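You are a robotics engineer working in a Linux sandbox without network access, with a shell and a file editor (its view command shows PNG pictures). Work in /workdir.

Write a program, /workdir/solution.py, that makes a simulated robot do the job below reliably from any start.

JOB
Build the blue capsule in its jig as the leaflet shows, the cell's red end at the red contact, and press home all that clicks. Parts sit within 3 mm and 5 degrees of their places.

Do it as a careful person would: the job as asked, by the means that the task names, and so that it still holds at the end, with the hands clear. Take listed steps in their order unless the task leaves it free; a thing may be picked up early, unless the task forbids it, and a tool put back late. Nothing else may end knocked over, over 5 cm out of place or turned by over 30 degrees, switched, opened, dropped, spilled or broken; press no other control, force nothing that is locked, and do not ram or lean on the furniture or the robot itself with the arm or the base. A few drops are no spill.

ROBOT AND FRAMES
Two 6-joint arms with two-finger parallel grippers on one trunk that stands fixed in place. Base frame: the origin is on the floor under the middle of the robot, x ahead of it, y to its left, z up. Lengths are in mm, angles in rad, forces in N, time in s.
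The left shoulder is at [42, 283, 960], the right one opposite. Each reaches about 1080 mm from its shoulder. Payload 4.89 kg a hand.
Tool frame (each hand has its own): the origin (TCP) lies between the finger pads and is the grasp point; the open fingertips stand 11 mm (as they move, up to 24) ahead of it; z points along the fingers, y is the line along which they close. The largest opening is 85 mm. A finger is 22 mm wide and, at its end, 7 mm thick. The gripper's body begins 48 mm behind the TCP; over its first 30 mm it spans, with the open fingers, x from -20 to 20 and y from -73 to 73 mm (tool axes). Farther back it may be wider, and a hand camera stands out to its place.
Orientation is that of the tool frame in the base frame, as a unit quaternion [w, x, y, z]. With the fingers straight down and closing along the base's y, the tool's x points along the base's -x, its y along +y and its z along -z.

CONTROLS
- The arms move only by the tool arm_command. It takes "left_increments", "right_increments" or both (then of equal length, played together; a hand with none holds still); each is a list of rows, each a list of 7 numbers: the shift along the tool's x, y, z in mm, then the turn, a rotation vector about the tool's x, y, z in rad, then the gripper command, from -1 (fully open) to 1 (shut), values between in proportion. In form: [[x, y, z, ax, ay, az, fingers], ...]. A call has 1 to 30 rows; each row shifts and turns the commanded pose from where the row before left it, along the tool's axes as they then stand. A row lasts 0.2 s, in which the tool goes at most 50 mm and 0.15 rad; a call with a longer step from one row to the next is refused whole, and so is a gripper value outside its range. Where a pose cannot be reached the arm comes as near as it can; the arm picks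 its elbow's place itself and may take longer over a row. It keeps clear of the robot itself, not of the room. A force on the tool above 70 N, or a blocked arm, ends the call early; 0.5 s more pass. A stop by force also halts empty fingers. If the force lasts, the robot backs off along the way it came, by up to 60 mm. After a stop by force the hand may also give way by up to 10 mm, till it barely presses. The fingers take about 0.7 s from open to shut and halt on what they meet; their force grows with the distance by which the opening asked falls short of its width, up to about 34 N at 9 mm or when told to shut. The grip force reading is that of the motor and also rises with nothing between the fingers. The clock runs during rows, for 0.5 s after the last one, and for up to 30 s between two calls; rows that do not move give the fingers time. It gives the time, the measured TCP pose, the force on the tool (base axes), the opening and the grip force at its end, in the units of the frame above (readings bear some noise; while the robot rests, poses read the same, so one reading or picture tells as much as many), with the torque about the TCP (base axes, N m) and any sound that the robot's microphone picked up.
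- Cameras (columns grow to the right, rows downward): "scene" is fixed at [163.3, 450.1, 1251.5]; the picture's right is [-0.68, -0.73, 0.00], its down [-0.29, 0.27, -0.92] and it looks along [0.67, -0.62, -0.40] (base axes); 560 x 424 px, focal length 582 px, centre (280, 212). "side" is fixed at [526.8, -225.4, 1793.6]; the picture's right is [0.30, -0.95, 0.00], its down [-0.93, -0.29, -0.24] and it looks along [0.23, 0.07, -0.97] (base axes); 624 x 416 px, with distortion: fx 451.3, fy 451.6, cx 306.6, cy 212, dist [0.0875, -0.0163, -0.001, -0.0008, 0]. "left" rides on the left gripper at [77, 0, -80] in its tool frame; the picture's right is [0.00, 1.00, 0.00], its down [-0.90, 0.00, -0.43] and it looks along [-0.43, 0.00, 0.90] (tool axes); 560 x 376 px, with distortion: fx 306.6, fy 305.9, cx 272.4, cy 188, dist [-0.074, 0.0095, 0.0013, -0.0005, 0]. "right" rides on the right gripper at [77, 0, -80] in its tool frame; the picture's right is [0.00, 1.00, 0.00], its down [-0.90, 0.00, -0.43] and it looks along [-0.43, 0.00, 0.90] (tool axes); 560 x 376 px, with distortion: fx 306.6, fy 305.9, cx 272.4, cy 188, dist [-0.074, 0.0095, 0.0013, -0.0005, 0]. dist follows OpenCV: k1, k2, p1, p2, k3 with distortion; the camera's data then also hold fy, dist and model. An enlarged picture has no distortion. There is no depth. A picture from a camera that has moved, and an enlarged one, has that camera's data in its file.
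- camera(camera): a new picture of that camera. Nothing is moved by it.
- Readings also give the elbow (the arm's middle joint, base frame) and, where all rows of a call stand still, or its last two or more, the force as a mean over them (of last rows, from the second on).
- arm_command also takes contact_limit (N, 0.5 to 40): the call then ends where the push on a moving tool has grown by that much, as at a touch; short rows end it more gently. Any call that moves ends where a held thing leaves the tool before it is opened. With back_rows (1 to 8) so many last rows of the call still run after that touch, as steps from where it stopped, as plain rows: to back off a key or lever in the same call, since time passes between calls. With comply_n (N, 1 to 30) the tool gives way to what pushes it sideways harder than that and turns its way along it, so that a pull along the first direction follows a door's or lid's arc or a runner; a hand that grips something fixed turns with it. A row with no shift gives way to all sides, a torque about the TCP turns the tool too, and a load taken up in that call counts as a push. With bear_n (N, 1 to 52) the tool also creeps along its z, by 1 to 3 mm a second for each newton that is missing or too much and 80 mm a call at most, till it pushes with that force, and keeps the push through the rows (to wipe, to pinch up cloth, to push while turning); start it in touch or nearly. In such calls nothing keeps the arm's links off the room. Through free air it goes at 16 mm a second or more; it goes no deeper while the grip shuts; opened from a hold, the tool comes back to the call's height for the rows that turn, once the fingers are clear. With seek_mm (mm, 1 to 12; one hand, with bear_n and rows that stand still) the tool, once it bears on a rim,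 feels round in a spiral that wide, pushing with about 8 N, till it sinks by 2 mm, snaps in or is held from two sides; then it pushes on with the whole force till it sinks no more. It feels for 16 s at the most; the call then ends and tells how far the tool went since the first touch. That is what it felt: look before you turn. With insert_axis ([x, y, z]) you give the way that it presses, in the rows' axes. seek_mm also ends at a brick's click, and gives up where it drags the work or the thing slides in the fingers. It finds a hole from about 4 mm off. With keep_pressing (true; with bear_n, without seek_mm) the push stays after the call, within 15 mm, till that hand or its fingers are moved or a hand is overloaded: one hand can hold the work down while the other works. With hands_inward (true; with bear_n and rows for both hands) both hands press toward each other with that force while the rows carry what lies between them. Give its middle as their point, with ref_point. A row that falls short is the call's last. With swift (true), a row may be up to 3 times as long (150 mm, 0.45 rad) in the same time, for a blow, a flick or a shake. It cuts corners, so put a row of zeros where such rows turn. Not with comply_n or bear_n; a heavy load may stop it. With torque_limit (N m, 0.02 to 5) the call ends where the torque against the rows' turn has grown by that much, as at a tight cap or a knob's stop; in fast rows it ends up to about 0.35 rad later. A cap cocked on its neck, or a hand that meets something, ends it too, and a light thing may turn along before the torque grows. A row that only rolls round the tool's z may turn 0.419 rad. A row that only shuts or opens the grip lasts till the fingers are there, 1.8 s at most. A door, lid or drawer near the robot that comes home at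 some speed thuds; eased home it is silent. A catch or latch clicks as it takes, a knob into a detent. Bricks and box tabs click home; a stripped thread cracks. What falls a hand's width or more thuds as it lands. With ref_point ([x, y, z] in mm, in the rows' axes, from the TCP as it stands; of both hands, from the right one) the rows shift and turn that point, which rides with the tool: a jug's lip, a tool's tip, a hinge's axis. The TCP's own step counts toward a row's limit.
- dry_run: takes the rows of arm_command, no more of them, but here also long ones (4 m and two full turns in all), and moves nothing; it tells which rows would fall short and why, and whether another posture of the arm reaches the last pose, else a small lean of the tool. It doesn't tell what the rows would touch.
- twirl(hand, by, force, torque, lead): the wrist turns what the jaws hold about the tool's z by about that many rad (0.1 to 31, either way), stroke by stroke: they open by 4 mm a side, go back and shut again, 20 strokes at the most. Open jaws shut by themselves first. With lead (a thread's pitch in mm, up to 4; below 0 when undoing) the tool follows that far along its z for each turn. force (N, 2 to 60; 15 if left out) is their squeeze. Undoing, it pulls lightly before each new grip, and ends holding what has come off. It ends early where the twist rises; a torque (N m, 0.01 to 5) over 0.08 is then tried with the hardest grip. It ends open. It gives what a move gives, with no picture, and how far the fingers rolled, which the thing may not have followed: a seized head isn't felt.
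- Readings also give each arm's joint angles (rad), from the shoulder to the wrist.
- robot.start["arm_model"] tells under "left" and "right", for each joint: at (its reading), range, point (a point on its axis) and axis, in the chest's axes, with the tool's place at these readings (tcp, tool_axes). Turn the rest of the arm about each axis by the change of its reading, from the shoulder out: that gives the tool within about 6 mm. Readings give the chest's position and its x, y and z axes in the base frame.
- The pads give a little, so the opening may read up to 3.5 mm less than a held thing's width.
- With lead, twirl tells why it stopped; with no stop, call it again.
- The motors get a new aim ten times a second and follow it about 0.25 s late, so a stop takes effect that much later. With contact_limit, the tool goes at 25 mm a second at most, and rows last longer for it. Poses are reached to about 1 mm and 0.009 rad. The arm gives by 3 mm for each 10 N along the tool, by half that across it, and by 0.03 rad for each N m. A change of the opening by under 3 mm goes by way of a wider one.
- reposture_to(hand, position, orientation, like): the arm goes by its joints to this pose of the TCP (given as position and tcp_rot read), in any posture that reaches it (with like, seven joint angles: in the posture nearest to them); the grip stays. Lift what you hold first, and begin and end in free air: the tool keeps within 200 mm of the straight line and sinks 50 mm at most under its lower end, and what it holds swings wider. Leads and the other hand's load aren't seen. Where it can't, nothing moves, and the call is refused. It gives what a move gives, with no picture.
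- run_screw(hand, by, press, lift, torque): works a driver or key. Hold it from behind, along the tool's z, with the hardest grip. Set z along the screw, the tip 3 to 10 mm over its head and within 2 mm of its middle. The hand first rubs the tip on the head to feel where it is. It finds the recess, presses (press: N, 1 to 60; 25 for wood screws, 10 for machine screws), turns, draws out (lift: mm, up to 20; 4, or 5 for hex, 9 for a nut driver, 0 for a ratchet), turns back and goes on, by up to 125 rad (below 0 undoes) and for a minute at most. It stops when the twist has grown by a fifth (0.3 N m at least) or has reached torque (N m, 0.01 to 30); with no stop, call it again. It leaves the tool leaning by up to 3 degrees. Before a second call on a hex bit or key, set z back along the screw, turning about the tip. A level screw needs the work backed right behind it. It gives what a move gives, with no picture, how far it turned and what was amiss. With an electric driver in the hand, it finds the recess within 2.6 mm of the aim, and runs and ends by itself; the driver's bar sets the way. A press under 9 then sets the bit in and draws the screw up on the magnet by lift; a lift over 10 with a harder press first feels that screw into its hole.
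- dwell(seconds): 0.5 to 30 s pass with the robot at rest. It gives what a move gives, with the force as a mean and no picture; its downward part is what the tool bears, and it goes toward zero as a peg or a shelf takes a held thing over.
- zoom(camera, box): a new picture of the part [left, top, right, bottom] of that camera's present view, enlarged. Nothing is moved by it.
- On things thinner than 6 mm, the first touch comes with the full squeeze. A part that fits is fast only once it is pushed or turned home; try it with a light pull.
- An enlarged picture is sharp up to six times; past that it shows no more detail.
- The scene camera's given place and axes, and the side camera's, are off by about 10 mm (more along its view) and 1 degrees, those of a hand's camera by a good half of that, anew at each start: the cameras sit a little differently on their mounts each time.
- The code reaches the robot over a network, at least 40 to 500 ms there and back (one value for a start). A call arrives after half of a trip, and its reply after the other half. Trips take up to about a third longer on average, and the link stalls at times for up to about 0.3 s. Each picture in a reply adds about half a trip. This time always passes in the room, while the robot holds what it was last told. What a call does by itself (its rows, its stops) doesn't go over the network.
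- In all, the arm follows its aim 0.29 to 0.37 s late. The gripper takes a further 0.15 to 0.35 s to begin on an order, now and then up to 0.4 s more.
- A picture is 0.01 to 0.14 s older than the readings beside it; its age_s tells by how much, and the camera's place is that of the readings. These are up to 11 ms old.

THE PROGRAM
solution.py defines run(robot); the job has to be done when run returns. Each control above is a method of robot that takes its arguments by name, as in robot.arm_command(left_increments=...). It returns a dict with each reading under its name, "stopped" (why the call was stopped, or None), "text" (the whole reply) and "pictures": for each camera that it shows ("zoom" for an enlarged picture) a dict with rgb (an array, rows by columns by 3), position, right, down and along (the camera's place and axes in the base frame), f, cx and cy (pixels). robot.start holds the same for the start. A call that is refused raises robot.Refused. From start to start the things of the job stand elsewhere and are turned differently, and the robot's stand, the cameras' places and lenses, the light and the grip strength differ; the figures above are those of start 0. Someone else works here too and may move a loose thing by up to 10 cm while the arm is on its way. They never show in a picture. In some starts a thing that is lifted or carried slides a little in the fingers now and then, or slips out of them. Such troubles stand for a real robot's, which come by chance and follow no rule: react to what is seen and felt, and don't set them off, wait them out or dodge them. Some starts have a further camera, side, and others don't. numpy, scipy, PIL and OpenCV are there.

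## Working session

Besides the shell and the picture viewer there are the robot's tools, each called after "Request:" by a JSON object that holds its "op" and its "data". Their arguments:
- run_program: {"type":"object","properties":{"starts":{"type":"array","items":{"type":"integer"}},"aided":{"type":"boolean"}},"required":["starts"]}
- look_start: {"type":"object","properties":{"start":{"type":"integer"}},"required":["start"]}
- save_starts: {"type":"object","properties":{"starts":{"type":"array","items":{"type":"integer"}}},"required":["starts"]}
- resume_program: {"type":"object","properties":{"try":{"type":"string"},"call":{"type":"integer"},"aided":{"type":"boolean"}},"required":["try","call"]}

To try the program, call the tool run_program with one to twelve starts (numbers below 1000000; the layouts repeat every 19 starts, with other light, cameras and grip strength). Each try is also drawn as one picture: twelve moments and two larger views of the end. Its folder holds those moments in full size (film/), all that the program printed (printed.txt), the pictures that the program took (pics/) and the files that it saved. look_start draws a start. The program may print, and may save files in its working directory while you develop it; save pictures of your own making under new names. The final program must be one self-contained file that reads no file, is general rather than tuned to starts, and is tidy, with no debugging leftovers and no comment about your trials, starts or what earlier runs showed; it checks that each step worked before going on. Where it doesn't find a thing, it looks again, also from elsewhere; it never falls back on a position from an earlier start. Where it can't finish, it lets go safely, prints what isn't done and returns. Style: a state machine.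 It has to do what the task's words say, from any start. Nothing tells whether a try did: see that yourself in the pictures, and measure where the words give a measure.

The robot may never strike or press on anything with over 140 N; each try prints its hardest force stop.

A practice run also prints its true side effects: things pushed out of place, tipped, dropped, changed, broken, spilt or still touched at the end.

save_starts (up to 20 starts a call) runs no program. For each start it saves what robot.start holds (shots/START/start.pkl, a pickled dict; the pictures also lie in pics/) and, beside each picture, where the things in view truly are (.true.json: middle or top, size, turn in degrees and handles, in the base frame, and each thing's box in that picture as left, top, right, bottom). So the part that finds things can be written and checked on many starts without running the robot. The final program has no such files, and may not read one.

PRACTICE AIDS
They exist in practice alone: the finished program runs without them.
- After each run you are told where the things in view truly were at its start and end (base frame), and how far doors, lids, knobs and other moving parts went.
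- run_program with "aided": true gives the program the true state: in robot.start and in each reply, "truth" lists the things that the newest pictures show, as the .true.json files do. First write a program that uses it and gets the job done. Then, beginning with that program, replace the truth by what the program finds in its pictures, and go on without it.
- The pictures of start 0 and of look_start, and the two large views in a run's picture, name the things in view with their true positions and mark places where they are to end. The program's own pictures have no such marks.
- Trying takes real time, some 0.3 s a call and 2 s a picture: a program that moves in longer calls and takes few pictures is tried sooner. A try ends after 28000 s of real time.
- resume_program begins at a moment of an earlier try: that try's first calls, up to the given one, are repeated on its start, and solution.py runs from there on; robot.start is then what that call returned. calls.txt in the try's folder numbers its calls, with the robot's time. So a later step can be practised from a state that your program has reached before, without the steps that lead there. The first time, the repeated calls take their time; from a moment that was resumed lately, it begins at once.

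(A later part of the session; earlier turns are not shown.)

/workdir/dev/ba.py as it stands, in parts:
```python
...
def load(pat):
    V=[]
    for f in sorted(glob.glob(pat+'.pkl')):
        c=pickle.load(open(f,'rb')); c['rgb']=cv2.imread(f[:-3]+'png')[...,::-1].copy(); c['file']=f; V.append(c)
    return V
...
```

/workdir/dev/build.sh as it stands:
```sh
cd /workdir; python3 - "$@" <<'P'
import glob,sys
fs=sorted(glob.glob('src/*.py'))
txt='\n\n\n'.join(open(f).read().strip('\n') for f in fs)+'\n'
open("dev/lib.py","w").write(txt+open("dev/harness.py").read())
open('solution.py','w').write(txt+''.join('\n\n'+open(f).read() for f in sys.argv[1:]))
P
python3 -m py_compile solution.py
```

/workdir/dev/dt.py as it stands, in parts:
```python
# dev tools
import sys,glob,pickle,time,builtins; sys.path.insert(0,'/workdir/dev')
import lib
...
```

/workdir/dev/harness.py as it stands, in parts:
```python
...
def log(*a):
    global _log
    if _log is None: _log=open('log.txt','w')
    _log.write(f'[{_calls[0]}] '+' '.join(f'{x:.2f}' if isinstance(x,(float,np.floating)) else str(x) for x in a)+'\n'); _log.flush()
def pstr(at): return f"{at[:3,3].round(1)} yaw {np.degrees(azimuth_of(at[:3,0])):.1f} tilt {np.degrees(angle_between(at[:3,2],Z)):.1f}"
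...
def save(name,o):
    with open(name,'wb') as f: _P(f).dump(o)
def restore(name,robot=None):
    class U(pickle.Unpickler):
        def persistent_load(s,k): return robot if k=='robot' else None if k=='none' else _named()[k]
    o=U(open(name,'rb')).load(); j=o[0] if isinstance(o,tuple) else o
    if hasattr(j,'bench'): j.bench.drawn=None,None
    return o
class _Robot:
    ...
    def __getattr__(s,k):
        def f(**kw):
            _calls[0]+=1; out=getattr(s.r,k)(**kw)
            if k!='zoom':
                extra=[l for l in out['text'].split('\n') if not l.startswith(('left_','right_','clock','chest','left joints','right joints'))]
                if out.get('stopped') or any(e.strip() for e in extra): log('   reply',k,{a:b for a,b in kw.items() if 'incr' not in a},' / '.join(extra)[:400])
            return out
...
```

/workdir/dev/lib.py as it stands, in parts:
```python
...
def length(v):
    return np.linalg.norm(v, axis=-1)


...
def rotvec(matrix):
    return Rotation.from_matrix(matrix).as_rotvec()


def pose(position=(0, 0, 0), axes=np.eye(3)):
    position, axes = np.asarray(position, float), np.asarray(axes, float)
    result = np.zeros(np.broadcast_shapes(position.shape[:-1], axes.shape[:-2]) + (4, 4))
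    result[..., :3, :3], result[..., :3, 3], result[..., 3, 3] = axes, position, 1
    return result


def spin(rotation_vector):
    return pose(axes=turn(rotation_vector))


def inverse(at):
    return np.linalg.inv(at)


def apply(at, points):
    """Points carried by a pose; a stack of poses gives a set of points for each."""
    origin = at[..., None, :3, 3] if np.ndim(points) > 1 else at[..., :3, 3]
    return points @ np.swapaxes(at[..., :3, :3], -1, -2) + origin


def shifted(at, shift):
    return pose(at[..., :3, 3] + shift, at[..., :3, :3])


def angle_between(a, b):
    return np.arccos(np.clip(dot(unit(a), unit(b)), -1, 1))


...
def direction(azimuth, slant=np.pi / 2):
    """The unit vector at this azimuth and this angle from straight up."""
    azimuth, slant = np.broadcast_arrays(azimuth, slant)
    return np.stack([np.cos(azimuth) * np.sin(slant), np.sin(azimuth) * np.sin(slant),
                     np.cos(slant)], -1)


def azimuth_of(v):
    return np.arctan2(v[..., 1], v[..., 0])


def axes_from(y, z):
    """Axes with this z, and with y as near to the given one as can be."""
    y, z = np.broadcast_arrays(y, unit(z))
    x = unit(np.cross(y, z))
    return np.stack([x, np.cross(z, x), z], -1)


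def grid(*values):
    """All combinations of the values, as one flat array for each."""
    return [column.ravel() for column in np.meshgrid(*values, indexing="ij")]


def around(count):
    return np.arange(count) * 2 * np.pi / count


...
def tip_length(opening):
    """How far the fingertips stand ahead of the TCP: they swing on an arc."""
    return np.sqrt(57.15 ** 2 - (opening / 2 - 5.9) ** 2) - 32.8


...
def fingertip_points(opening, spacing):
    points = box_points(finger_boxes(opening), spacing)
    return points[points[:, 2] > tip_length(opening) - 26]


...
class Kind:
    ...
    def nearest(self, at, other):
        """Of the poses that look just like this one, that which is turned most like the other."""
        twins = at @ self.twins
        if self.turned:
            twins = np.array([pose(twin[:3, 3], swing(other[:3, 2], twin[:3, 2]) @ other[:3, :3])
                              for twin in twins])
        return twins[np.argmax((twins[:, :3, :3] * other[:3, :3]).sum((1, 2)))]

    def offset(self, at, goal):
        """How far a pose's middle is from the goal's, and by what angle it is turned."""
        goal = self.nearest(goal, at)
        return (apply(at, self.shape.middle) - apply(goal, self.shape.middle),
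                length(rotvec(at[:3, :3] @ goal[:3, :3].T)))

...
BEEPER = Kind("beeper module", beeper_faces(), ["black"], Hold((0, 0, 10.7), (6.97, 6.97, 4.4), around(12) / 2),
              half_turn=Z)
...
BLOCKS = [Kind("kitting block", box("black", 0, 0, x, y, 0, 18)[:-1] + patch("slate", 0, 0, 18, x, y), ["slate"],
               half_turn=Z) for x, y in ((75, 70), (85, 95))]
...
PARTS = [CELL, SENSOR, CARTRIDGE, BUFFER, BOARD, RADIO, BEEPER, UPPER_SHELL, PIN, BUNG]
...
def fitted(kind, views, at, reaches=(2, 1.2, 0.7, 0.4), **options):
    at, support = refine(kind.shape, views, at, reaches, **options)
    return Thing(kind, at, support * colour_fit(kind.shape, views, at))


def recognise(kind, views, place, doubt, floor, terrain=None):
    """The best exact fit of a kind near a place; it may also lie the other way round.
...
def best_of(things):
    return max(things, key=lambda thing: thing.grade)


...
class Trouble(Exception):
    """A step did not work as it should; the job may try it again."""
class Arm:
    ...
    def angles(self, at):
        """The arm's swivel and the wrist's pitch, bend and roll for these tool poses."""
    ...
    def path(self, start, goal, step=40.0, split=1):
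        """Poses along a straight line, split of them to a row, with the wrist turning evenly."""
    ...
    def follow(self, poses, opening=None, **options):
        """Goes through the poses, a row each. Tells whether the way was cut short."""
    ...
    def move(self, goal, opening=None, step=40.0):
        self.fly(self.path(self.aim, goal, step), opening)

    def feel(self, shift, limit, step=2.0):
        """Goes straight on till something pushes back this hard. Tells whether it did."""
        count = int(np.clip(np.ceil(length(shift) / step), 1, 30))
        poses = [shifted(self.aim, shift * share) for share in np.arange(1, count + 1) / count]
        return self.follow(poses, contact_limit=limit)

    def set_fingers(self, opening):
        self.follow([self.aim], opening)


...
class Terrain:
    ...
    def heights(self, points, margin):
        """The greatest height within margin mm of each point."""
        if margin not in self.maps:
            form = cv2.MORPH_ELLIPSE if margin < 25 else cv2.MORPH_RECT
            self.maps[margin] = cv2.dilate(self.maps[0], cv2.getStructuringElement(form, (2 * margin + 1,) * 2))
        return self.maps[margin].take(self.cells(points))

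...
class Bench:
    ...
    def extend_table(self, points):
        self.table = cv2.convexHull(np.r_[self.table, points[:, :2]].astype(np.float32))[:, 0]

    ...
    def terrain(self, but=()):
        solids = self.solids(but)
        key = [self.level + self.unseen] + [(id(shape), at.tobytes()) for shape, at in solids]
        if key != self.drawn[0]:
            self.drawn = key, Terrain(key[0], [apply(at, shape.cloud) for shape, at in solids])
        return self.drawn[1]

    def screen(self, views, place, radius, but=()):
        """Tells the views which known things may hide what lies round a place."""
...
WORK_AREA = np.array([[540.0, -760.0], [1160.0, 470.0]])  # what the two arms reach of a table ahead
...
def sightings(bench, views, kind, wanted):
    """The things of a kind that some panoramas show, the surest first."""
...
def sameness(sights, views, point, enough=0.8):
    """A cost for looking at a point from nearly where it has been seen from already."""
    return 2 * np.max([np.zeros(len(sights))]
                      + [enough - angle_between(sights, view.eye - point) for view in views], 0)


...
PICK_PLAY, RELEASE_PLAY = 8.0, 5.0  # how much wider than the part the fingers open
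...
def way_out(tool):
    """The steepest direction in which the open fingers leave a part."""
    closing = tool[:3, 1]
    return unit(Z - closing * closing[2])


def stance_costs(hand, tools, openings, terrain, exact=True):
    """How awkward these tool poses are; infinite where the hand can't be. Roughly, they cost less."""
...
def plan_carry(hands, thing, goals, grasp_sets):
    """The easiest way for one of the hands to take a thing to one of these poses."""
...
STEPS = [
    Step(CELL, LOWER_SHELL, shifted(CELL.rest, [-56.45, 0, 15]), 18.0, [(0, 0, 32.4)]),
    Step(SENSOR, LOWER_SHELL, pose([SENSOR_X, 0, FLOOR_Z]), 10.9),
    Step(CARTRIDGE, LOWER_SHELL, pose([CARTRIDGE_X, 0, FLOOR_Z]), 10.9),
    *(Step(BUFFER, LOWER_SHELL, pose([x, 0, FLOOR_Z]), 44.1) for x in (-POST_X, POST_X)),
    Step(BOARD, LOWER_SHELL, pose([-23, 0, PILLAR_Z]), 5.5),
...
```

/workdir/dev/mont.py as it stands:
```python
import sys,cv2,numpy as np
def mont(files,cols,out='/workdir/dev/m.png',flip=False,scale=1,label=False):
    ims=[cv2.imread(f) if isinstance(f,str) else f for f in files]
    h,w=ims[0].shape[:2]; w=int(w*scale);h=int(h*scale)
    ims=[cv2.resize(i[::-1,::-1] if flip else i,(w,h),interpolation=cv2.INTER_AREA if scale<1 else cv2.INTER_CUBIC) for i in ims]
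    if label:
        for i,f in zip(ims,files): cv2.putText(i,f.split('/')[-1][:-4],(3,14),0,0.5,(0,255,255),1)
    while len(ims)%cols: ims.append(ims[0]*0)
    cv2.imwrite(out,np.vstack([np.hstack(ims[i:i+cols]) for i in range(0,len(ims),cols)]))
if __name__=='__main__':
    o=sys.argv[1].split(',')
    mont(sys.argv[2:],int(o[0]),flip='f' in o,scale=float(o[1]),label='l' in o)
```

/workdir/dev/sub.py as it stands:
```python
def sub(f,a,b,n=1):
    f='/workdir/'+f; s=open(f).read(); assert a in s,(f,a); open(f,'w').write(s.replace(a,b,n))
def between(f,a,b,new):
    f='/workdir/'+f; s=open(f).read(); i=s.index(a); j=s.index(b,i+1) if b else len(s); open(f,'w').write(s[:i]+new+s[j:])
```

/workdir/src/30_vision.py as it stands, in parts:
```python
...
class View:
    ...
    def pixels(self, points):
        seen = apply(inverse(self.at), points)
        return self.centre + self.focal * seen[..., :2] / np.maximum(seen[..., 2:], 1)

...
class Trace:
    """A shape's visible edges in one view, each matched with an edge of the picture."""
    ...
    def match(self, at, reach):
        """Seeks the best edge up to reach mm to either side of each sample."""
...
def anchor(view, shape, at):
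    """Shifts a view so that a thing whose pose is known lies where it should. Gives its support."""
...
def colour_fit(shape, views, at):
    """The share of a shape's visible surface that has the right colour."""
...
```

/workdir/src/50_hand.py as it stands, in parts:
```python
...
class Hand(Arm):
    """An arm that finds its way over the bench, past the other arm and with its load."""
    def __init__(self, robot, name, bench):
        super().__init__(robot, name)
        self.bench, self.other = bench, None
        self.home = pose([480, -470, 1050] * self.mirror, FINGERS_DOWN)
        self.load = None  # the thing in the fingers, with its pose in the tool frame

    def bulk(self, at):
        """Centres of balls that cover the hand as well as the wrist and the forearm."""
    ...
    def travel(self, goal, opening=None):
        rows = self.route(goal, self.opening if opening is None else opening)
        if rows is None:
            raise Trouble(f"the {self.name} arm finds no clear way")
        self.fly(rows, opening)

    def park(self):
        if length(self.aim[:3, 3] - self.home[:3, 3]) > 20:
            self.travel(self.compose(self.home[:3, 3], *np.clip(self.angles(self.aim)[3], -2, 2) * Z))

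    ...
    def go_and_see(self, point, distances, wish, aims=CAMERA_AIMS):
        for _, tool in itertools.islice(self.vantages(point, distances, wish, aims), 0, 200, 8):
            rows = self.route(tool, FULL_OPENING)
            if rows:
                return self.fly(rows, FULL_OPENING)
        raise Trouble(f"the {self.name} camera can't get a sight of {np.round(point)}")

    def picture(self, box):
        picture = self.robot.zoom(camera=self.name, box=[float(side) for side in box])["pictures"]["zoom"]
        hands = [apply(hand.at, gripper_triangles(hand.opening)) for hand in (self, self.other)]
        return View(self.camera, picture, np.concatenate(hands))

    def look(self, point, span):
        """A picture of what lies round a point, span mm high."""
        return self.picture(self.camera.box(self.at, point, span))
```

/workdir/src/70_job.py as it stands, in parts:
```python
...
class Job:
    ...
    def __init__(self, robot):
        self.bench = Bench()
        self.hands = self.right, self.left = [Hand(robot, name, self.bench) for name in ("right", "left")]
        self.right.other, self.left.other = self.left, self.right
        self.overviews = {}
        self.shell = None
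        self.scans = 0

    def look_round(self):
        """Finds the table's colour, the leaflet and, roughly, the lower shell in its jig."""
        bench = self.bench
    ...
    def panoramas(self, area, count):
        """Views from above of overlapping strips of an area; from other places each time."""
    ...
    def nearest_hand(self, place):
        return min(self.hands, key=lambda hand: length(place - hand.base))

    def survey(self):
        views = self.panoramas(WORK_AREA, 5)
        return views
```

```bash
cd /workdir && export OMP_NUM_THREADS=1 && cat > src/65_handling.py <<'E'
# ------------------------------------------------------------------------ handling parts

def facing_fingers(tool, sights):
    """A cost for looking at a held part with a finger in the way."""
    return 2 * (sights @ tool[:3, 1]) ** 2


class Fitter(Hand):
    """A hand that takes, fits and presses parts."""

    @property
    def load_at(self):
        return self.at @ self.load.at

    def holds(self):
        return self.load is not None and -4.5 < self.opening - self.load_width < 2.0

    def tool_for(self, at):
        """The tool pose that puts the load at this pose."""
        return at @ inverse(self.load.at)

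    def inspect(self, place, radius, count=3):
        """Close views of a place from several sides."""
        views, distance = [], max(190, 2.6 * radius)
        for slant in (0.95, 0.6, 0.35, 0.8, 0.5)[:count]:
            self.go_and_see(place, [distance, distance + 70, distance + 160], lambda tools, sights: (
                np.abs(angle_between(sights, Z) - slant) + sameness(sights, views, place)))
            views.append(self.look(place, 2 * radius + 40))
        return views

    def clear_of(self, thing, tool):
        """The shift that takes the fingers from a grasp to just above the thing."""
        way = way_out(tool)
        rise = (apply(thing.at, thing.kind.shape.corners)[:, 2].max()
                - apply(tool, fingertip_points(30, 30))[:, 2].min())
        return way * (rise + 12) / way[2]

    def take(self, thing, plan):
        """From above a thing, goes down, grips it and lifts it."""
        above = self.aim.copy()
        self.feel(plan.pick[:3, 3] - self.at[:3, 3], 5, step=3)
        if length(self.at[:3, 3] - plan.pick[:3, 3]) > 2.5:
            self.move(above, step=10)
            raise Trouble(f"the fingers met something beside the {thing.kind.name}")
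        self.set_fingers(0)
        self.load, self.load_width = thing, plan.width
        if not self.holds():
            self.load = None
            self.set_fingers(plan.width + PICK_PLAY)
            self.move(above, step=10)
            raise Trouble(f"the grip on the {thing.kind.name} failed")
        self.bench.things.remove(thing)
        thing.at = inverse(self.at) @ thing.at
        thing.at[1, 3] -= apply(thing.at, np.array(thing.kind.hold.centre))[1]
        self.move(shifted(self.aim, 15 * Z), step=5)

    def steer(self, goal, tolerance):
        """Brings the load to a pose as exactly as the readings tell."""
        for _ in range(6):
            corners = self.load.kind.shape.corners
            miss = length((apply(goal, corners) - apply(self.load_at, corners))[:, :2]).max()
            log('    steer', miss, (goal @ inverse(self.load_at) @ self.at)[:3,3]-self.at[:3,3], rotvec(goal[:3,:3]@self.load_at[:3,:3].T)*1000)
            if miss < tolerance:
                return
            self.follow([*self.path(self.aim, goal @ inverse(self.load_at) @ self.aim, 5)])

    def lower(self, goal, limit, step=2.0):
        """Lowers the load till it bears with this force. Gives its height above the goal."""
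        self.feel((goal[2, 3] - self.load_at[2, 3] - 2 - 0.4 * limit) * Z, limit, step)
        log('    lower', limit, self.load_at[:3,3]-goal[:3,3], 'F', self.force)
        return self.load_at[2, 3] - goal[2, 3]

    def release(self, play=RELEASE_PLAY):
        """Lets go of the load and draws the fingers off it."""
        thing, self.load.at = self.load, self.load_at
        self.load = None
        self.bench.things.append(thing)
        self.set_fingers(self.load_width + play)
        self.move(shifted(self.aim, self.clear_of(thing, self.aim)), step=6)

    def press(self, point, force):
        """Presses straight down on a point with the shut fingertips."""
        yaw, azimuth, slant = grid(around(12), around(8), [0, 0.2, 0.4, 0.6])
        axes = axes_from(direction(yaw), -direction(azimuth, slant))
        tools = pose(point - axes[..., 2] * tip_length(0), axes)
        tools = shifted(tools, (point[2] + 3 - apply(tools, fingertip_points(0, 30))[..., 2].min(1))[:, None] * Z)
        costs = stance_costs(self, tools, [0], self.bench.terrain()) + 2 * slant
        costs += 0.1 * np.abs(self.angles(tools)[3] - self.angles(self.aim)[3])
        if not np.isfinite(costs.min()):
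            raise Trouble(f"the {self.name} hand can't get at the place to press")
        above = tools[costs.argmin()]
        self.travel(above, 0)
        self.feel(-(8 + 0.4 * force) * Z, force, step=1.5)
        log('    press', force, apply(self.at, fingertip_points(0, 30))[:, 2].min()-point[2], 'F', self.force)
        self.move(shifted(above, 10 * Z), step=6)
E
python3 - <<'E'
import sys; sys.path.insert(0,'/workdir/dev')
from sub import *
sub('src/50_hand.py','''with its pose in the tool frame
''','''with its pose in the tool frame
        self.load_width = 0.0
''')
sub('src/70_job.py','[Hand(robot','[Fitter(robot')
sub('src/70_job.py','''        self.scans = 0
''','''        self.scans = 0
        self.built = []  # the parts that are in their places, in the order of the steps
        self.part = self.plan = self.hand = None
''')
between('src/70_job.py','    def survey(self):',None,'''    def survey(self):
        """Finds the parts and the blocks all over the table."""
        bench = self.bench
        views = self.panoramas(WORK_AREA, 5)
        bench.unseen = 0.0
        for view in views:
            bench.extend_table(view.table)
        self.take_stock(views)
        return self.next_step

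    def take_stock(self, views):
        for kind in BLOCKS[::-1] + sorted(PARTS, key=lambda kind: -kind.shape.radius):
            wanted = (max(sum(step.kind is kind for step in STEPS), 1)
                      - sum(thing.kind is kind for thing in self.bench.things))
            if wanted > 0:
                self.bench.things += sightings(self.bench, views, kind, wanted)[:wanted]

    @property
    def step(self):
        return STEPS[len(self.built)]

    @property
    def base(self):
        return next(thing for thing in [self.shell] + self.built if thing.kind is self.step.base)

    @property
    def seat(self):
        return self.base.at @ self.step.seat

    def next_step(self):
        if len(self.built) == len(STEPS):
            return self.finish
        loose = [thing for thing in self.bench.things if thing.kind is self.step.kind and thing not in self.built]
        if not loose:
            raise Trouble(f"no {self.step.kind.name} is in sight")
        self.part = best_of(loose)
        return self.locate

    def locate(self):
        """Looks closely at how the part lies."""
        bench, part = self.bench, self.part
        hand = self.nearest_hand(part.middle)
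        hand.other.park()
        radius = part.kind.shape.radius
        views = bench.screen(hand.inspect(part.middle, radius), part.middle, radius + 15, but=[part])
        seen = recognise(part.kind, views, part.middle, 14, bench.level, bench.terrain(but=[part]))
        log('  located', part.kind.name, pstr(seen.at), seen.grade, 'moved', seen.middle - part.middle)
        if seen.grade < 0.5:
            raise Trouble(f"the {part.kind.name} is not where it seemed to be")
        part.at, part.grade = seen.at, seen.grade
        return self.choose_grasp

    def choose_grasp(self):
        part = self.part
        self.plan = plan_carry(self.hands, part, self.seat @ part.kind.symmetries, part.kind.grasps)
        if not self.plan.hand:
            raise Trouble(f"there is no way to take the {part.kind.name}")
        log('  plan', self.plan.cost, self.plan.hand.name, 'tilt', np.degrees(angle_between(self.plan.pick[:3,2],-Z)), 'tip', apply(inverse(part.at)@self.plan.pick, Z*tip_length(self.plan.width)))
        return self.pick

    def pick(self):
        part, plan = self.part, self.plan
        hand = self.hand = plan.hand
        hand.other.park()
        hand.travel(shifted(plan.pick, hand.clear_of(part, plan.pick)), plan.width + PICK_PLAY)
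        radius = part.kind.shape.radius
        view, = self.bench.screen([hand.look(part.middle, 2 * radius + 25)], part.middle, radius, but=[part])
        c0=view.centre.copy()
        support = anchor(view, part.kind.shape, part.at)
        log('  hover support', support, view.centre-c0, colour_fit(part.kind.shape,[view],part.at))
        if support < 0.35:
            raise Trouble(f"the {part.kind.name} has been moved")
        hand.take(part, plan)
        log('  took', hand.opening, plan.width, hand.reply[hand.name+'_grasp_force'])
        return self.carry

    def goal(self):
        """Of the poses in which the held part fits its seat, the handiest."""
        hand, kind = self.hand, self.part.kind
        goals = np.r_[[kind.nearest(self.seat, hand.load_at)], self.seat @ kind.symmetries]
        tools = hand.tool_for(goals)
        costs = stance_costs(hand, tools, (hand.load_width, hand.load_width + RELEASE_PLAY), self.bench.terrain())
        costs += 0.3 * length(np.transpose(hand.angles(tools)[1:]) - hand.angles(hand.aim)[1:])
        if not np.isfinite(costs.min()):
            raise Trouble(f"the {kind.name} can't be fitted as it is held")
        return goals[costs.argmin()]

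    def carry(self):
        hand = self.hand
        hand.travel(hand.tool_for(shifted(self.goal(), (self.step.depth + 22) * Z)))
        return self.align

    def measure_load(self):
        hand, part, bench = self.hand, self.part, self.bench
        shape = part.kind.shape
        middle = apply(hand.load_at, shape.middle)
        views = [each.look(middle - 6 * Z, 1.6 * shape.radius + 45) for each in (hand, hand.other)]
        for view in bench.screen(views, middle, 60, but=[self.base]):
            view.screens = np.r_[view.screens, apply(hand.load_at, shape.triangles)]
            c0=view.centre.copy()
            s=anchor(view, self.base.kind.shape, self.base.at)
            log('    anchor', s, (view.centre-c0)/view.focal*length(view.eye-middle))
        bench.screen(views, middle, shape.radius)
        seen = fitted(part.kind, views, hand.load_at, (3, 2, 1.2, 0.7, 0.4))
        if part.kind is BEEPER:
            c = [fitted(BEEPER, views, seen.at @ spin(angle * Z), (1.2, 0.7, 0.4)) for angle in around(8) / 2]
            log('    beeper', [(round(np.degrees(azimuth_of(t.at[:3,0]))%180), round(t.grade,2)) for t in c])
            seen = best_of(c)
        shift, twist = part.kind.offset(seen.at, hand.load_at)
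        log('    in hand', seen.grade, shift, twist)
        shots('hand', views, [(shape, seen.at), (self.base.kind.shape, self.base.at)])
        part.at = inverse(hand.at) @ part.kind.nearest(seen.at, hand.load_at)

    def align(self):
        hand, part = self.hand, self.part
        middle = apply(hand.load_at, part.kind.shape.middle) - 15 * Z
        distance = max(210, 2.4 * part.kind.shape.radius)
        hand.other.go_and_see(middle, [distance, distance + 70, distance + 160], lambda tools, sights: (
            2 * np.abs(angle_between(sights, Z) - 1.15) + facing_fingers(hand.at, sights)))
        self.measure_load()
        goal = self.goal()
        hand.move(hand.tool_for(shifted(goal, (self.step.depth + 22) * Z)), step=10)
        hand.move(hand.tool_for(shifted(goal, (self.step.depth + 2) * Z)), step=5)
        self.measure_load()
        hand.steer(shifted(part.kind.nearest(self.seat, hand.load_at), (self.step.depth + 1.5) * Z), 0.35)
        return self.insert

    def insert(self):
        hand = self.hand
        goal = self.part.kind.nearest(self.seat, hand.load_at)
        for limit in (5, 10, 15):
            if hand.lower(goal, limit) < 0.7:
                break
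        self.measure_load()
        log('  inserted', self.part.kind.offset(hand.load_at, goal))
        return self.let_go

    def let_go(self):
        self.hand.release()
        self.seated()
        return self.press_home

    def seated(self):
        hand, part = self.hand, self.part
        radius = part.kind.shape.radius
        views = self.bench.screen([each.look(part.middle, 1.6 * radius + 45) for each in (hand, hand.other)], part.middle, radius, but=[part])
        seen = fitted(part.kind, views, part.at, (3, 2, 1.2, 0.7, 0.4))
        log('  seated?', seen.grade, part.kind.offset(seen.at, self.seat))
        shots('seat', views, [(part.kind.shape, seen.at)])
        part.at = seen.at

    def press_home(self):
        part = self.part
        for point in self.step.press_points:
            point = apply(part.at, np.array(point))
            point[2] = self.bench.terrain().heights(point, 4)
            self.hand.press(point, 30)
        if self.step.press_points: self.seated()
        self.built.append(part)
        return self.next_step

    def finish(self):
        for hand in self.hands:
            hand.park()
''')
E
cat >> dev/harness.py <<'E'
def draw(view,items,gamma=.7):
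    im=np.ascontiguousarray(((view.picture['rgb'][...,::-1]/255.)**gamma*255).astype('uint8'))
    for shape,at in items:
        t=Trace(shape,view,at,500)
        if len(t.index)<2: continue
        t.match(at,.5)
        good=(np.abs(t.offset)<max(1.2,.35*t.per_mm))&(t.score>.1)
        for p,g in zip(view.pixels(apply(at,t.points)),good):
            cv2.circle(im,tuple((p*8).astype(int)),6,(0,255,255) if g else (255,0,255),-1,cv2.LINE_AA,3)
    return im
def shots(name,views,items):
    cv2.imwrite(f'v{_calls[0]:04d}_{name}.jpg',np.hstack([cv2.resize(draw(v,items),(560,376)) for v in views]))
def drive(j,state,until=None):
    try:
        while state:
            log('STATE',state.__name__,len(j.built),'cpu %.0f'%time.process_time(),'clock',max(h.reply['clock'] for h in j.hands))
            if state.__name__ not in ('look_round','calibrate'): j.overviews={}
            for h in j.hands: h.reply=dict(h.reply,pictures={})
            save(f's{_calls[0]:04d}.pkl',(j,state.__name__))
            if until and until(j,state): break
            state=state()
    except Exception: log(traceback.format_exc()); print(traceback.format_exc()[-600:])
E
cat > dev/x1.py <<'E'
def run(robot):
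    r=_Robot(robot); _calls[0]=92
    j,V=restore('/workdir/runs/012_start1/survey.pkl',r); j.built=[]
    for h in j.hands: h.__class__=Fitter
    j.panoramas=lambda *a:V
    s=j.survey(); del j.panoramas; del V
    drive(j,s,lambda j,s:len(j.built)==6)
E
bash dev/build.sh dev/harness.py dev/x1.py
```

```text
(no output)
```

Request:
{"op": "resume_program", "data": {"try": "012_start1", "call": 92}}

```text
start 1: the program crashed; ended at 153 s after 0 calls; force stops 0; side effects: none; picture: runs/013_start1/film.png
truly, at the start (base frame, mm): rubber buffer middle [820.0, 296.0, 758.0], turned -39.0 degrees; rubber buffer middle [694.0, 57.0, 758.0], turned -89.0 degrees; brass sensor middle [775.0, 289.0, 757.0], turned -112.0 degrees; drying cartridge middle [800.0, 38.0, 758.0], turned -95.0 degrees; logger board middle [624.0, -292.0, 765.0], turned -172.0 degrees; green cell middle [892.0, 56.0, 749.0], turned -111.0 degrees; radio module middle [922.0, -28.0, 748.0], turned -120.0 degrees; beeper module middle [928.0, -176.0, 748.0], turned -76.0 degrees; upper shell middle [914.0, -421.0, 753.0], turned -167.0 degrees; push pin middle [706.0, -63.0, 751.0], turned 147.0 degrees; push pin middle [716.0, -460.0, 751.0], turned -176.0 degrees; rubber bung middle [925.0, -233.0, 747.0], turned 73.0 degrees; kitting block middle [691.0, -332.0, 749.0], turned -82.0 degrees; kitting block middle [787.0, 172.0, 749.0], turned -89.0 degrees; lower shell middle [808.0, -95.0, 771.0], turned -90.0 degrees
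truly, at the end (base frame, mm): rubber buffer middle [820.0, 296.0, 758.0], turned -39.0 degrees; rubber buffer middle [694.0, 57.0, 758.0], turned -89.0 degrees; brass sensor middle [775.0, 289.0, 757.0], turned -112.0 degrees; drying cartridge middle [800.0, 38.0, 758.0], turned -95.0 degrees; logger board middle [624.0, -292.0, 765.0], turned -172.0 degrees; green cell middle [892.0, 56.0, 749.0], turned -111.0 degrees; radio module middle [922.0, -28.0, 748.0], turned -120.0 degrees; beeper module middle [928.0, -176.0, 748.0], turned -76.0 degrees; upper shell middle [914.0, -421.0, 753.0], turned -167.0 degrees; push pin middle [706.0, -63.0, 751.0], turned 147.0 degrees; push pin middle [716.0, -460.0, 751.0], turned -176.0 degrees; rubber bung middle [925.0, -233.0, 747.0], turned 73.0 degrees
Traceback (most recent call last):
  File "solution.py", line 2023, in run
    s=j.survey(); del j.panoramas; del V
  File "solution.py", line 1797, in survey
    bench.extend_table(view.table)
    ~~~~~~~~~~~~~~~~~~^^^^^^^^^^^^
  File "solution.py", line 1154, in extend_table
    self.table = cv2.convexHull(np.r_[self.table, points[:, :2]].astype(np.float32))[:, 0]
                                      ^^^^^^^^^^
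AttributeError: 'Bench' object has no attribute 'table'
```

```bash
cd /workdir && sed -i 's/j.built=\[\]/j.built=[]; j.bench.table=np.zeros((0,2))/' dev/x1.py && bash dev/build.sh dev/harness.py dev/x1.py
```

```text
(no output)
```

Request:
{"op": "resume_program", "data": {"try": "012_start1", "call": 92}}

```text
start 1: the program ran to its end; ended at 534 s after 196 calls; force stops 0; side effects: none; picture: runs/014_start1/film.png
truly, at the start (base frame, mm): rubber buffer middle [820.0, 296.0, 758.0], turned -39.0 degrees; rubber buffer middle [694.0, 57.0, 758.0], turned -89.0 degrees; brass sensor middle [775.0, 289.0, 757.0], turned -112.0 degrees; drying cartridge middle [800.0, 38.0, 758.0], turned -95.0 degrees; logger board middle [624.0, -292.0, 765.0], turned -172.0 degrees; green cell middle [892.0, 56.0, 749.0], turned -111.0 degrees; radio module middle [922.0, -28.0, 748.0], turned -120.0 degrees; beeper module middle [928.0, -176.0, 748.0], turned -76.0 degrees; upper shell middle [914.0, -421.0, 753.0], turned -167.0 degrees; push pin middle [706.0, -63.0, 751.0], turned 147.0 degrees; push pin middle [716.0, -460.0, 751.0], turned -176.0 degrees; rubber bung middle [925.0, -233.0, 747.0], turned 73.0 degrees; kitting block middle [691.0, -332.0, 749.0], turned -82.0 degrees; kitting block middle [787.0, 172.0, 749.0], turned -89.0 degrees; lower shell middle [808.0, -95.0, 771.0], turned -90.0 degrees
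truly, at the end (base frame, mm): rubber buffer middle [808.0, -21.0, 769.0], turned -179.0 degrees; rubber buffer middle [808.0, -169.0, 769.0], turned -19.0 degrees; brass sensor middle [808.0, -124.0, 768.0], turned 164.0 degrees; drying cartridge middle [808.0, -148.0, 769.0], turned -78.0 degrees; logger board middle [808.0, -73.0, 782.0], turned -90.0 degrees; green cell middle [808.0, -72.0, 763.0], turned -90.0 degrees; radio module middle [922.0, -28.0, 748.0], turned -120.0 degrees; beeper module middle [928.0, -176.0, 748.0], turned -76.0 degrees; upper shell middle [914.0, -421.0, 753.0], turned -167.0 degrees; push pin middle [706.0, -63.0, 751.0], turned 147.0 degrees; push pin middle [716.0, -460.0, 751.0], turned -176.0 degrees; rubber bung middle [925.0, -233.0, 747.0], turned 73.0 degrees; lower shell middle [808.0, -96.0, 771.0], turned -90.0 degrees; kitting block middle [787.0, 172.0, 749.0], turned -89.0 degrees; capsule leaflet middle [1095.0, -107.0, 873.0], turned -85.0 degrees; kitting block middle [691.0, -332.0, 749.0], turned -82.0 degrees
```

```bash
cd /workdir; cat $(ls -d runs/* | tail -1)/log.txt | cut -c1-330 | head -150
```

```text
[92] STATE next_step 0 cpu 9 clock 148.20
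[92] STATE locate 0 cpu 9 clock 148.20
[99]   located cell [904.6  85.  748.8] yaw -21.0 tilt 90.0 0.79 moved [-0.05 -0.55  0.88]
[99] STATE choose_grasp 0 cpu 9 clock 177.80
[99]   plan 5.95 left tilt 11.24 tip [-1.33 -4.96 36.48]
[99] STATE pick 0 cpu 9 clock 177.80
[102]   hover support 0.88 [1.   0.24] 0.92
[105]   took 17.90 17.90 41.60
[105] STATE carry 0 cpu 10 clock 194.10
[106] STATE align 0 cpu 10 clock 197.10
[109]     anchor 0.78 [0.02 0.07]
[109]     anchor 0.77 [ 0.34 -0.09]
[109]     in hand 0.49 [0.02 0.66 0.24] 0.00
[113]     anchor 0.74 [0.09 0.17]
[113]     anchor 0.76 [ 0.49 -0.24]
[113]     in hand 0.42 [-0.12 -0.33 -0.26] 0.00
[113]     steer 0.89 [-0.75  0.32  0.22] [2.9  0.   1.64]
[114]     steer 0.42 [0.35 0.02 0.12] [2.9  0.   1.64]
[115]     steer 0.30 [ 0.15  0.22 -0.48] [-4.27  0.99 -2.72]
[115] STATE insert 0 cpu 11 clock 210.90
[116]    reply arm_command {'contact_limit': 5} stopped in row 11 (left hand): the force on the tool changed by as much as was asked; the commanded pose now lies on the row's line, as far along as the tool got
[116]     lower 5 [-0.27  0.2   5.42] F [-0.3  0.6 -0.9]
[117]    reply arm_command {'contact_limit': 10} stopped in row 6 (left hand): the force on the tool changed by as much as was asked; the commanded pose now lies on the row's line, as far along as the tool got
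[117]     lower 10 [-0.15 -0.17  3.77] F [-0.2 -0.1 -0.8]
[118]    reply arm_command {'contact_limit': 15} heard: snap
[118]     lower 15 [ 0.45  0.08 -0.12] F [-3.6 -0.7 11.9]
[120]     anchor 0.75 [-0.08  0.25]
[120]     anchor 0.82 [ 0.37 -0.14]
[120]     in hand 0.31 [-0.11 -0.04 -0.05] 0.00
[120]   inserted (array([ 0.39,  0.04, -0.17]), np.float64(0.0037927311907760045))
[120] STATE let_go 0 cpu 11 clock 218.10
[124]   seated? 0.29 (array([-0.01,  0.08,  0.14]), np.float64(0.008013460370850023))
[124] STATE press_home 0 cpu 11 clock 223.90
[126]     press 30 -1.67 F [-2.5  3.3 24. ]
[129]   seated? 0.33 (array([-0.28, -0.63, -0.2 ]), np.float64(0.029686060707344978))
[129] STATE next_step 1 cpu 11 clock 233.40
[129] STATE locate 1 cpu 11 clock 233.40
[136]   located sensor [775.7 288.2 740.3] yaw -20.1 tilt 0.2 0.81 moved [ 2.63 -0.14  3.14]
[136] STATE choose_grasp 1 cpu 12 clock 249.10
[136]   plan 2.96 left tilt 11.09 tip [-0.75 -0.2  20.92]
[136] STATE pick 1 cpu 13 clock 249.10
[138]   hover support 0.90 [-2.39 -2.17] 0.89
[141]   took 21.70 21.90 41.70
[141] STATE carry 1 cpu 13 clock 261.80
[142] STATE align 1 cpu 13 clock 266.00
[145]     anchor 0.83 [0.09 0.14]
[145]     anchor 0.78 [ 0.27 -0.19]
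[145]     in hand 0.62 [-0.32  0.04 -0.51] 0.01
[149]     anchor 0.78 [0.06 0.13]
[149]     anchor 0.82 [ 0.26 -0.17]
[149]     in hand 0.37 [ 0.1  -0.09  0.21] 0.01
[149]     steer 0.63 [-0.19 -0.67 -0.57] [ 7.39  2.76 -0.  ]
[150]     steer 0.49 [ 0.01  0.43 -0.47] [0.21 4.29 1.28]
[151]     steer 0.31 [-0.09  0.33 -0.07] [-2.58 -4.43 -0.73]
[151] STATE insert 1 cpu 14 clock 278.80
[152]    reply arm_command {'contact_limit': 5} stopped in row 9 (left hand): the force on the tool changed by as much as was asked; the commanded pose now lies on the row's line, as far along as the tool got
[152]     lower 5 [-0.15 -0.18  0.16] F [0.2 0.3 0.5]
[154]     anchor 0.79 [-0.04  0.11]
[154]     anchor 0.81 [ 0.28 -0.28]
[154]     in hand 0.45 [ 0.11  0.24 -0.09] 0.00
[154]   inserted (array([0.01, 0.04, 0.07]), np.float64(0.00300567722763574))
[154] STATE let_go 1 cpu 14 clock 281.70
[158]   seated? 0.46 (array([-0.04,  0.15,  0.19]), np.float64(0.0042328679848202145))
[158] STATE press_home 1 cpu 14 clock 287.40
[158] STATE next_step 2 cpu 14 clock 287.40
[158] STATE locate 2 cpu 14 clock 287.40
[165]   located drying cartridge [800.6  37.2 776.2] yaw -46.8 tilt 179.9 0.77 moved [ 0.2  -0.4  -0.14]
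[165] STATE choose_grasp 2 cpu 15 clock 302.10
[165]   plan 2.77 right tilt 0.05 tip [-0.  0. 22.]
[165] STATE pick 2 cpu 15 clock 302.10
[168]   hover support 0.83 [ 0.22 -1.33] 0.82
[171]   took 13.70 14.00 41.60
[171] STATE carry 2 cpu 15 clock 320.20
[172] STATE align 2 cpu 16 clock 323.60
[175]     anchor 0.71 [-0.11 -0.04]
[175]     anchor 0.72 [-0.13 -0.79]
[175]     in hand 0.51 [-0.14  0.06 -0.17] 0.01
[179]     anchor 0.70 [ 0.1  -0.16]
[179]     anchor 0.75 [-0.01 -0.76]
[179]     in hand 0.27 [-0.06 -0.15  0.09] 0.01
[179]     steer 0.86 [ 0.64  0.24 -0.7 ] [-4.76 -5.68 -0.  ]
[180]     steer 0.88 [-0.56 -0.36  0.3 ] [-3.32  4.22 -0.  ]
[181]     steer 0.64 [-0.36  0.44  0.4 ] [ 5.14 -7.12  0.01]
[182]     steer 0.49 [ 0.34 -0.36 -1.1 ] [-1.91  2.8  -0.  ]
[183]     steer 0.18 [0.14 0.14 0.6 ] [-1.91  2.8  -0.  ]
[183] STATE insert 2 cpu 16 clock 339.20
[184]    reply arm_command {'contact_limit': 5} stopped in row 8 (right hand): the force on the tool changed by as much as was asked; the commanded pose now lies on the row's line, as far along as the tool got
[184]     lower 5 [-0.33 -0.53  0.3 ] F [-0.6  0.6  1.1]
[186]     anchor 0.69 [ 0.04 -0.43]
[186]     anchor 0.75 [ 0.01 -0.7 ]
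[186]     in hand 0.40 [-0.06  0.24 -0.12] 0.00
[186]   inserted (array([-0.34, -0.26,  0.18]), np.float64(0.004486717806534836))
[186] STATE let_go 2 cpu 17 clock 341.90
[190]   seated? 0.42 (array([-0.39, -0.31, -0.3 ]), np.float64(0.0031357784339900575))
[190] STATE press_home 2 cpu 17 clock 347.20
[190] STATE next_step 3 cpu 17 clock 347.20
[190] STATE locate 3 cpu 17 clock 347.20
[197]   located rubber buffer [820.8 294.9 739.9] yaw 5.4 tilt 0.1 0.90 moved [ 0.34  0.01 -2.42]
[197] STATE choose_grasp 3 cpu 17 clock 362.80
[197]   plan 3.09 left tilt 11.23 tip [ 2.02  0.   23.24]
[197] STATE pick 3 cpu 18 clock 362.80
[199]   hover support 0.95 [-0.7  -2.39] 0.96
[202]   took 22.40 23.00 41.50
[202] STATE carry 3 cpu 18 clock 376.20
[203] STATE align 3 cpu 18 clock 381.60
[206]     anchor 0.63 [0.35 0.11]
[206]     anchor 0.74 [-0.68 -0.52]
[206]     in hand 0.86 [0.15 1.2  0.45] 0.01
[210]     anchor 0.62 [0.35 0.04]
[210]     anchor 0.71 [-0.74 -0.58]
[210]     in hand 0.89 [ 0.11 -0.42  0.06] 0.00
[210]     steer 0.65 [ 0.16  0.68 -0.36] [-4.83  2.65  0.  ]
[211]     steer 0.39 [-0.34 -0.22 -0.26] [ 3.04 -0.76 -1.11]
[212]     steer 0.39 [-0.34 -0.22 -0.26] [ 3.04 -0.76 -1.11]
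[213]     steer 0.39 [-0.34 -0.22 -0.26] [ 3.04 -0.76 -1.11]
[214]     steer 0.64 [0.06 0.68 0.54] [-4.83  2.65  0.  ]
[215]     steer 1.16 [ 0.96 -0.42 -0.46] [ 1.79 -0.9   7.96]
[216] STATE insert 3 cpu 19 clock 399.30
[217]    reply arm_command {'contact_limit': 5} stopped in row 25 (left hand): the force on the tool changed by as much as was asked; the commanded pose now lies on the row's line, as far along as the tool got
[217]     lower 5 [0.8  0.78 0.56] F [ 0.9 -0.6  1. ]
[219]     anchor 0.63 [0.37 0.05]
[219]     anchor 0.76 [-1.04 -0.36]
[219]     in hand 0.30 [-0.66 -0.46 -0.43] 0.00
[219]   inserted (array([0.16, 0.37, 0.13]), np.float64(0.007576136467203685))
[219] STATE let_go 3 cpu 19 clock 405.40
[223]   seated? 0.34 (array([1.17, 0.52, 0.23]), np.float64(0.0024100703592476835))
[223] STATE press_home 3 cpu 20 clock 410.60
[223] STATE next_step 4 cpu 20 clock 410.60
[223] STATE locate 4 cpu 20 clock 410.60
[230]   located rubber buffer [694.7  56.1 775.9] yaw -99.8 tilt 180.0 0.90 moved [ 0.19 -0.06 -0.08]
[230] STATE choose_grasp 4 cpu 20 clock 425.40
[230]   plan 3.11 right tilt 11.22 tip [-1.01 -1.75 12.76]
[230] STATE pick 4 cpu 20 clock 425.40
[233]   hover support 0.96 [ 0.45 -1.27] 0.96
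[236]   took 22.50 23.00 41.80
[236] STATE carry 4 cpu 21 clock 442.00
[237] STATE align 4 cpu 21 clock 445.60
[240]     anchor 0.65 [-0.05  0.04]
[240]     anchor 0.73 [-0.36 -0.32]
[240]     in hand 0.88 [ 0.08 -0.72  0.26] 0.00
[244]     anchor 0.66 [-0.04  0.24]
[244]     anchor 0.66 [-0.38 -0.4 ]
[244]     in hand 0.88 [ 0.12 -0.03 -0.06] 0.00
[244]     steer 0.85 [-0.76 -0.45 -0.13] [ 1.79 -2.4   0.  ]
[245]     steer 0.81 [0.64 0.55 0.07] [-5.25 -0.99  0.15]
[246]     steer 0.55 [ 0.04  0.35 -0.03] [ 3.34  4.77 -0.71]
[247]     steer 0.90 [-0.66 -0.65 -0.23] [ 1.79 -2.4   0.  ]
[248]     steer 1.05 [ 0.84  0.35 -0.03] [ 1.79 -2.4   0.  ]
[249]     steer 0.77 [-0.36  0.75 -0.13] [-5.25 -0.99  0.15]
[250] STATE insert 4 cpu 22 clock 463.80
```

```bash
cd /workdir && tail -n +151 runs/014_start1/log.txt | grep -v -e STATE | cut -c1-150; tail -1 runs/014_start1/log.txt; head -2 runs/014_start1/calls.txt; tail -1 runs/014_start1/calls.txt; cd runs/014_start1; python3 ../../dev/mont.py 2,0.65 v0113* v0129* v0149* v0179* v0223* $(ls v02[7-9]* | sed -n 2p)
```

```text
[251]    reply arm_command {'contact_limit': 5} stopped in row 5 (right hand): the force on the tool changed by as much as was asked; the commanded po
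[251]     lower 5 [-0.27  0.6  43.12] F [ 0.4 -0.5  1.4]
[252]    reply arm_command {'contact_limit': 10} stopped in row 5 (right hand): the force on the tool changed by as much as was asked; the commanded p
[252]     lower 10 [-0.07  0.3  41.72] F [-0.1  0.  -0.5]
[253]    reply arm_command {'contact_limit': 15} stopped in row 25 (right hand): the force on the tool changed by as much as was asked; the commanded 
[253]     lower 15 [0.18 0.45 0.33] F [-0.1  0.6  1. ]
[255]     anchor 0.78 [0.07 0.68]
[255]     anchor 0.64 [-0.36 -0.65]
[255]     in hand 0.31 [-0.   -0.28 -0.25] 0.00
[255]   inserted (array([0.22, 0.16, 0.08]), np.float64(0.004886993336357815))
[259]   seated? 0.39 (array([ 0.49,  0.83, -0.2 ]), np.float64(0.001785294682409303))
[266]   located logger board [ 624.1 -293.   757.9] yaw -172.0 tilt 0.1 0.78 moved [-0.16 -0.1  -0.7 ]
[266]   plan 2.42 right tilt 0.13 tip [-20.06   0.     7.5 ]
[268]   hover support 0.96 [ 1.39 -0.5 ] 0.94
[271]   took 17.90 17.40 41.60
[275]     anchor 0.64 [-0.22  0.05]
[275]     anchor 0.68 [ 0.03 -0.42]
[275]     in hand 0.69 [-0.32 -0.76  0.17] 0.01
[279]     anchor 0.79 [-0.2   0.18]
[279]     anchor 0.65 [ 0.07 -0.53]
[279]     in hand 0.70 [0.05 0.36 0.05] 0.01
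[279]     steer 0.51 [ 0.07  0.1  -1.03] [-0.08  7.61 -5.12]
[280]     steer 0.91 [-0.13 -0.8  -0.03] [-2.87 -0.86  0.58]
[281]     steer 0.25 [-0.03  0.    0.07] [-2.85 -0.85  3.41]
[282]    reply arm_command {'contact_limit': 5} stopped in row 6 (right hand): the force on the tool changed by as much as was asked; the commanded po
[282]     lower 5 [-0.37 -0.51  0.37] F [-1.2  0.4  0.6]
[284]     anchor 0.73 [ 0.04 -0.19]
[284]     anchor 0.64 [ 0.18 -0.09]
[284]     in hand 0.70 [ 0.54  0.18 -0.18] 0.01
[284]   inserted (array([ 0.18, -0.35,  0.19]), np.float64(0.013575694028990035))
[288]   seated? 0.70 (array([ 0.18, -0.39, -0.16]), np.float64(0.007631650925528848))
[288] STATE next_step 6 cpu 27 clock 533.10
1 3.0 s arm_command
2 5.4 s arm_command
288 533.9 s zoom
```

View /workdir/dev/m.png

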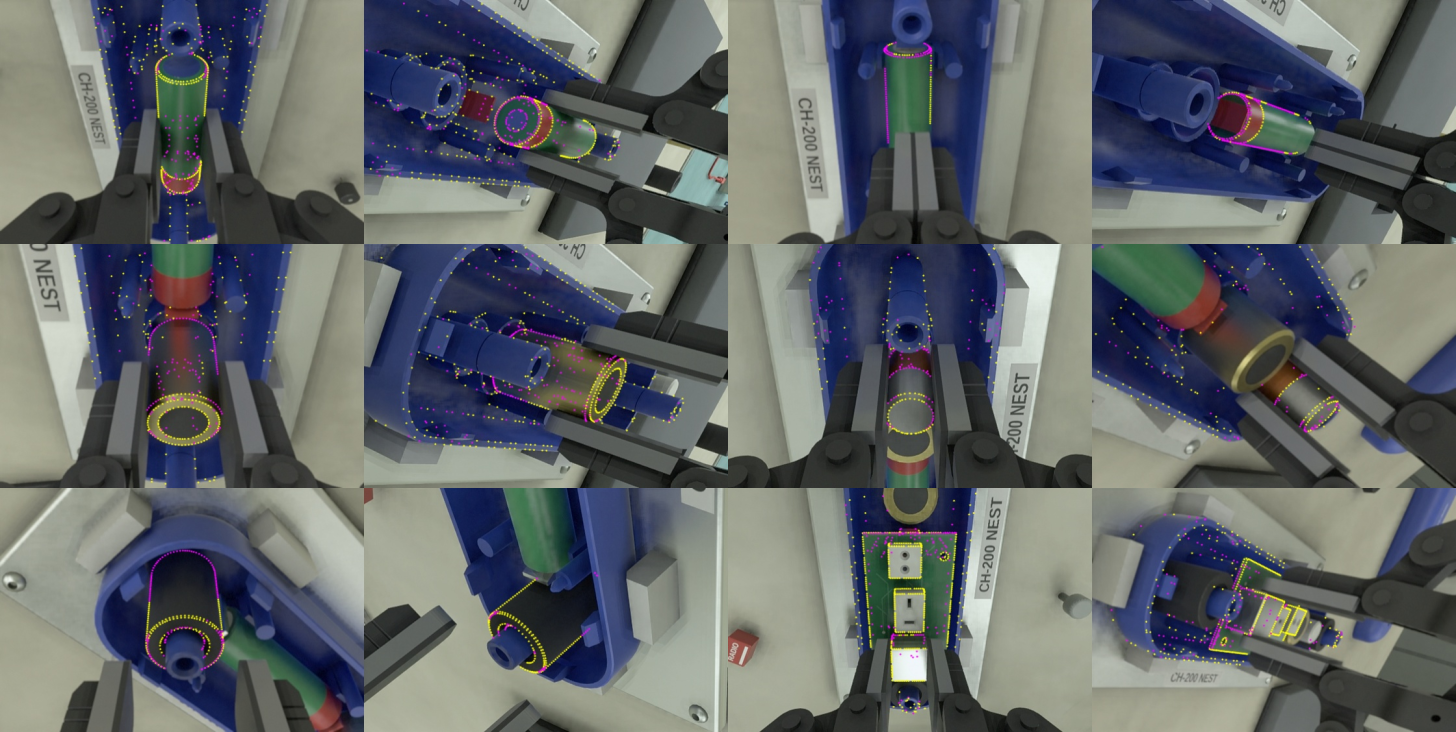

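```bash
cd /workdir && cat > dev/res.sh <<'E'
# res.sh TRY CALL [until-expr] [setup-code]
cd /workdir; cat > dev/x2.py <<P
def run(robot):
    r=_Robot(robot); _calls[0]=$2
    j,s=restore('/workdir/runs/$1/s%04d.pkl'%$2,r)
    ${4:-pass}
    drive(j,getattr(j,s),lambda j,s:${3:-False})
P
bash dev/build.sh dev/harness.py dev/x2.py
E
python3 - <<'E'
import sys; sys.path.insert(0,'/workdir/dev')
from sub import *
sub('dev/harness.py',"' / '.join(extra)[:400])","' / '.join(extra).replace(': the force on the tool changed by as much as was asked; the commanded pose now lies on the row\\'s line, as far along as the tool got','')[:400])")
sub('dev/harness.py',"log('   reply',k,","log('   reply',")
E
bash dev/res.sh 014_start1 288
```

```text
(no output)
```

Request:
{"op": "resume_program", "data": {"try": "014_start1", "call": 288}}

```text
start 1: the program ran to its end; ended at 575 s after 16 calls; force stops 0; side effects: logger beeper is still touched; picture: runs/015_start1/film.png
truly, at the start (base frame, mm): rubber buffer middle [820.0, 296.0, 758.0], turned -39.0 degrees; rubber buffer middle [694.0, 57.0, 758.0], turned -89.0 degrees; brass sensor middle [775.0, 289.0, 757.0], turned -112.0 degrees; drying cartridge middle [800.0, 38.0, 758.0], turned -95.0 degrees; logger board middle [624.0, -292.0, 765.0], turned -172.0 degrees; green cell middle [892.0, 56.0, 749.0], turned -111.0 degrees; radio module middle [922.0, -28.0, 748.0], turned -120.0 degrees; beeper module middle [928.0, -176.0, 748.0], turned -76.0 degrees; upper shell middle [914.0, -421.0, 753.0], turned -167.0 degrees; push pin middle [706.0, -63.0, 751.0], turned 147.0 degrees; push pin middle [716.0, -460.0, 751.0], turned -176.0 degrees; rubber bung middle [925.0, -233.0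, 747.0], turned 73.0 degrees; kitting block middle [691.0, -332.0, 749.0], turned -82.0 degrees; kitting block middle [787.0, 172.0, 749.0], turned -89.0 degrees; lower shell middle [808.0, -95.0, 771.0], turned -90.0 degrees
truly, at the end (base frame, mm): rubber buffer middle [808.0, -21.0, 769.0], turned -179.0 degrees; rubber buffer middle [808.0, -169.0, 769.0], turned -19.0 degrees; brass sensor middle [808.0, -124.0, 768.0], turned 164.0 degrees; drying cartridge middle [808.0, -148.0, 769.0], turned -78.0 degrees; logger board middle [808.0, -73.0, 782.0], turned -90.0 degrees; green cell middle [808.0, -72.0, 763.0], turned -90.0 degrees; radio module middle [922.0, -28.0, 748.0], turned -120.0 degrees; beeper module middle [810.0, -99.0, 813.0], turned -159.0 degrees; upper shell middle [914.0, -421.0, 753.0], turned -167.0 degrees; push pin middle [706.0, -63.0, 751.0], turned 147.0 degrees; push pin middle [716.0, -460.0, 751.0], turned -176.0 degrees; rubber bung middle [925.0, -233.0, 747.0], turned 73.0 degrees; lower shell middle [808.0, -96.0, 771.0], turned -90.0 degrees; kitting block middle [787.0, 172.0, 749.0], turned -89.0 degrees; capsule leaflet middle [1095.0, -107.0, 873.0], turned -85.0 degrees; kitting block middle [691.0, -332.0, 749.0], turned -82.0 degrees
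Traceback (most recent call last):
  File "solution.py", line 2014, in drive
    state=state()
  File "solution.py", line 1911, in align
    goal = self.goal()
  File "solution.py", line 1875, in goal
    raise Trouble(f"the {kind.name} can't be fitted as it is held")
<run_path>.Trouble: the beeper module can't be fitted as it is held
```

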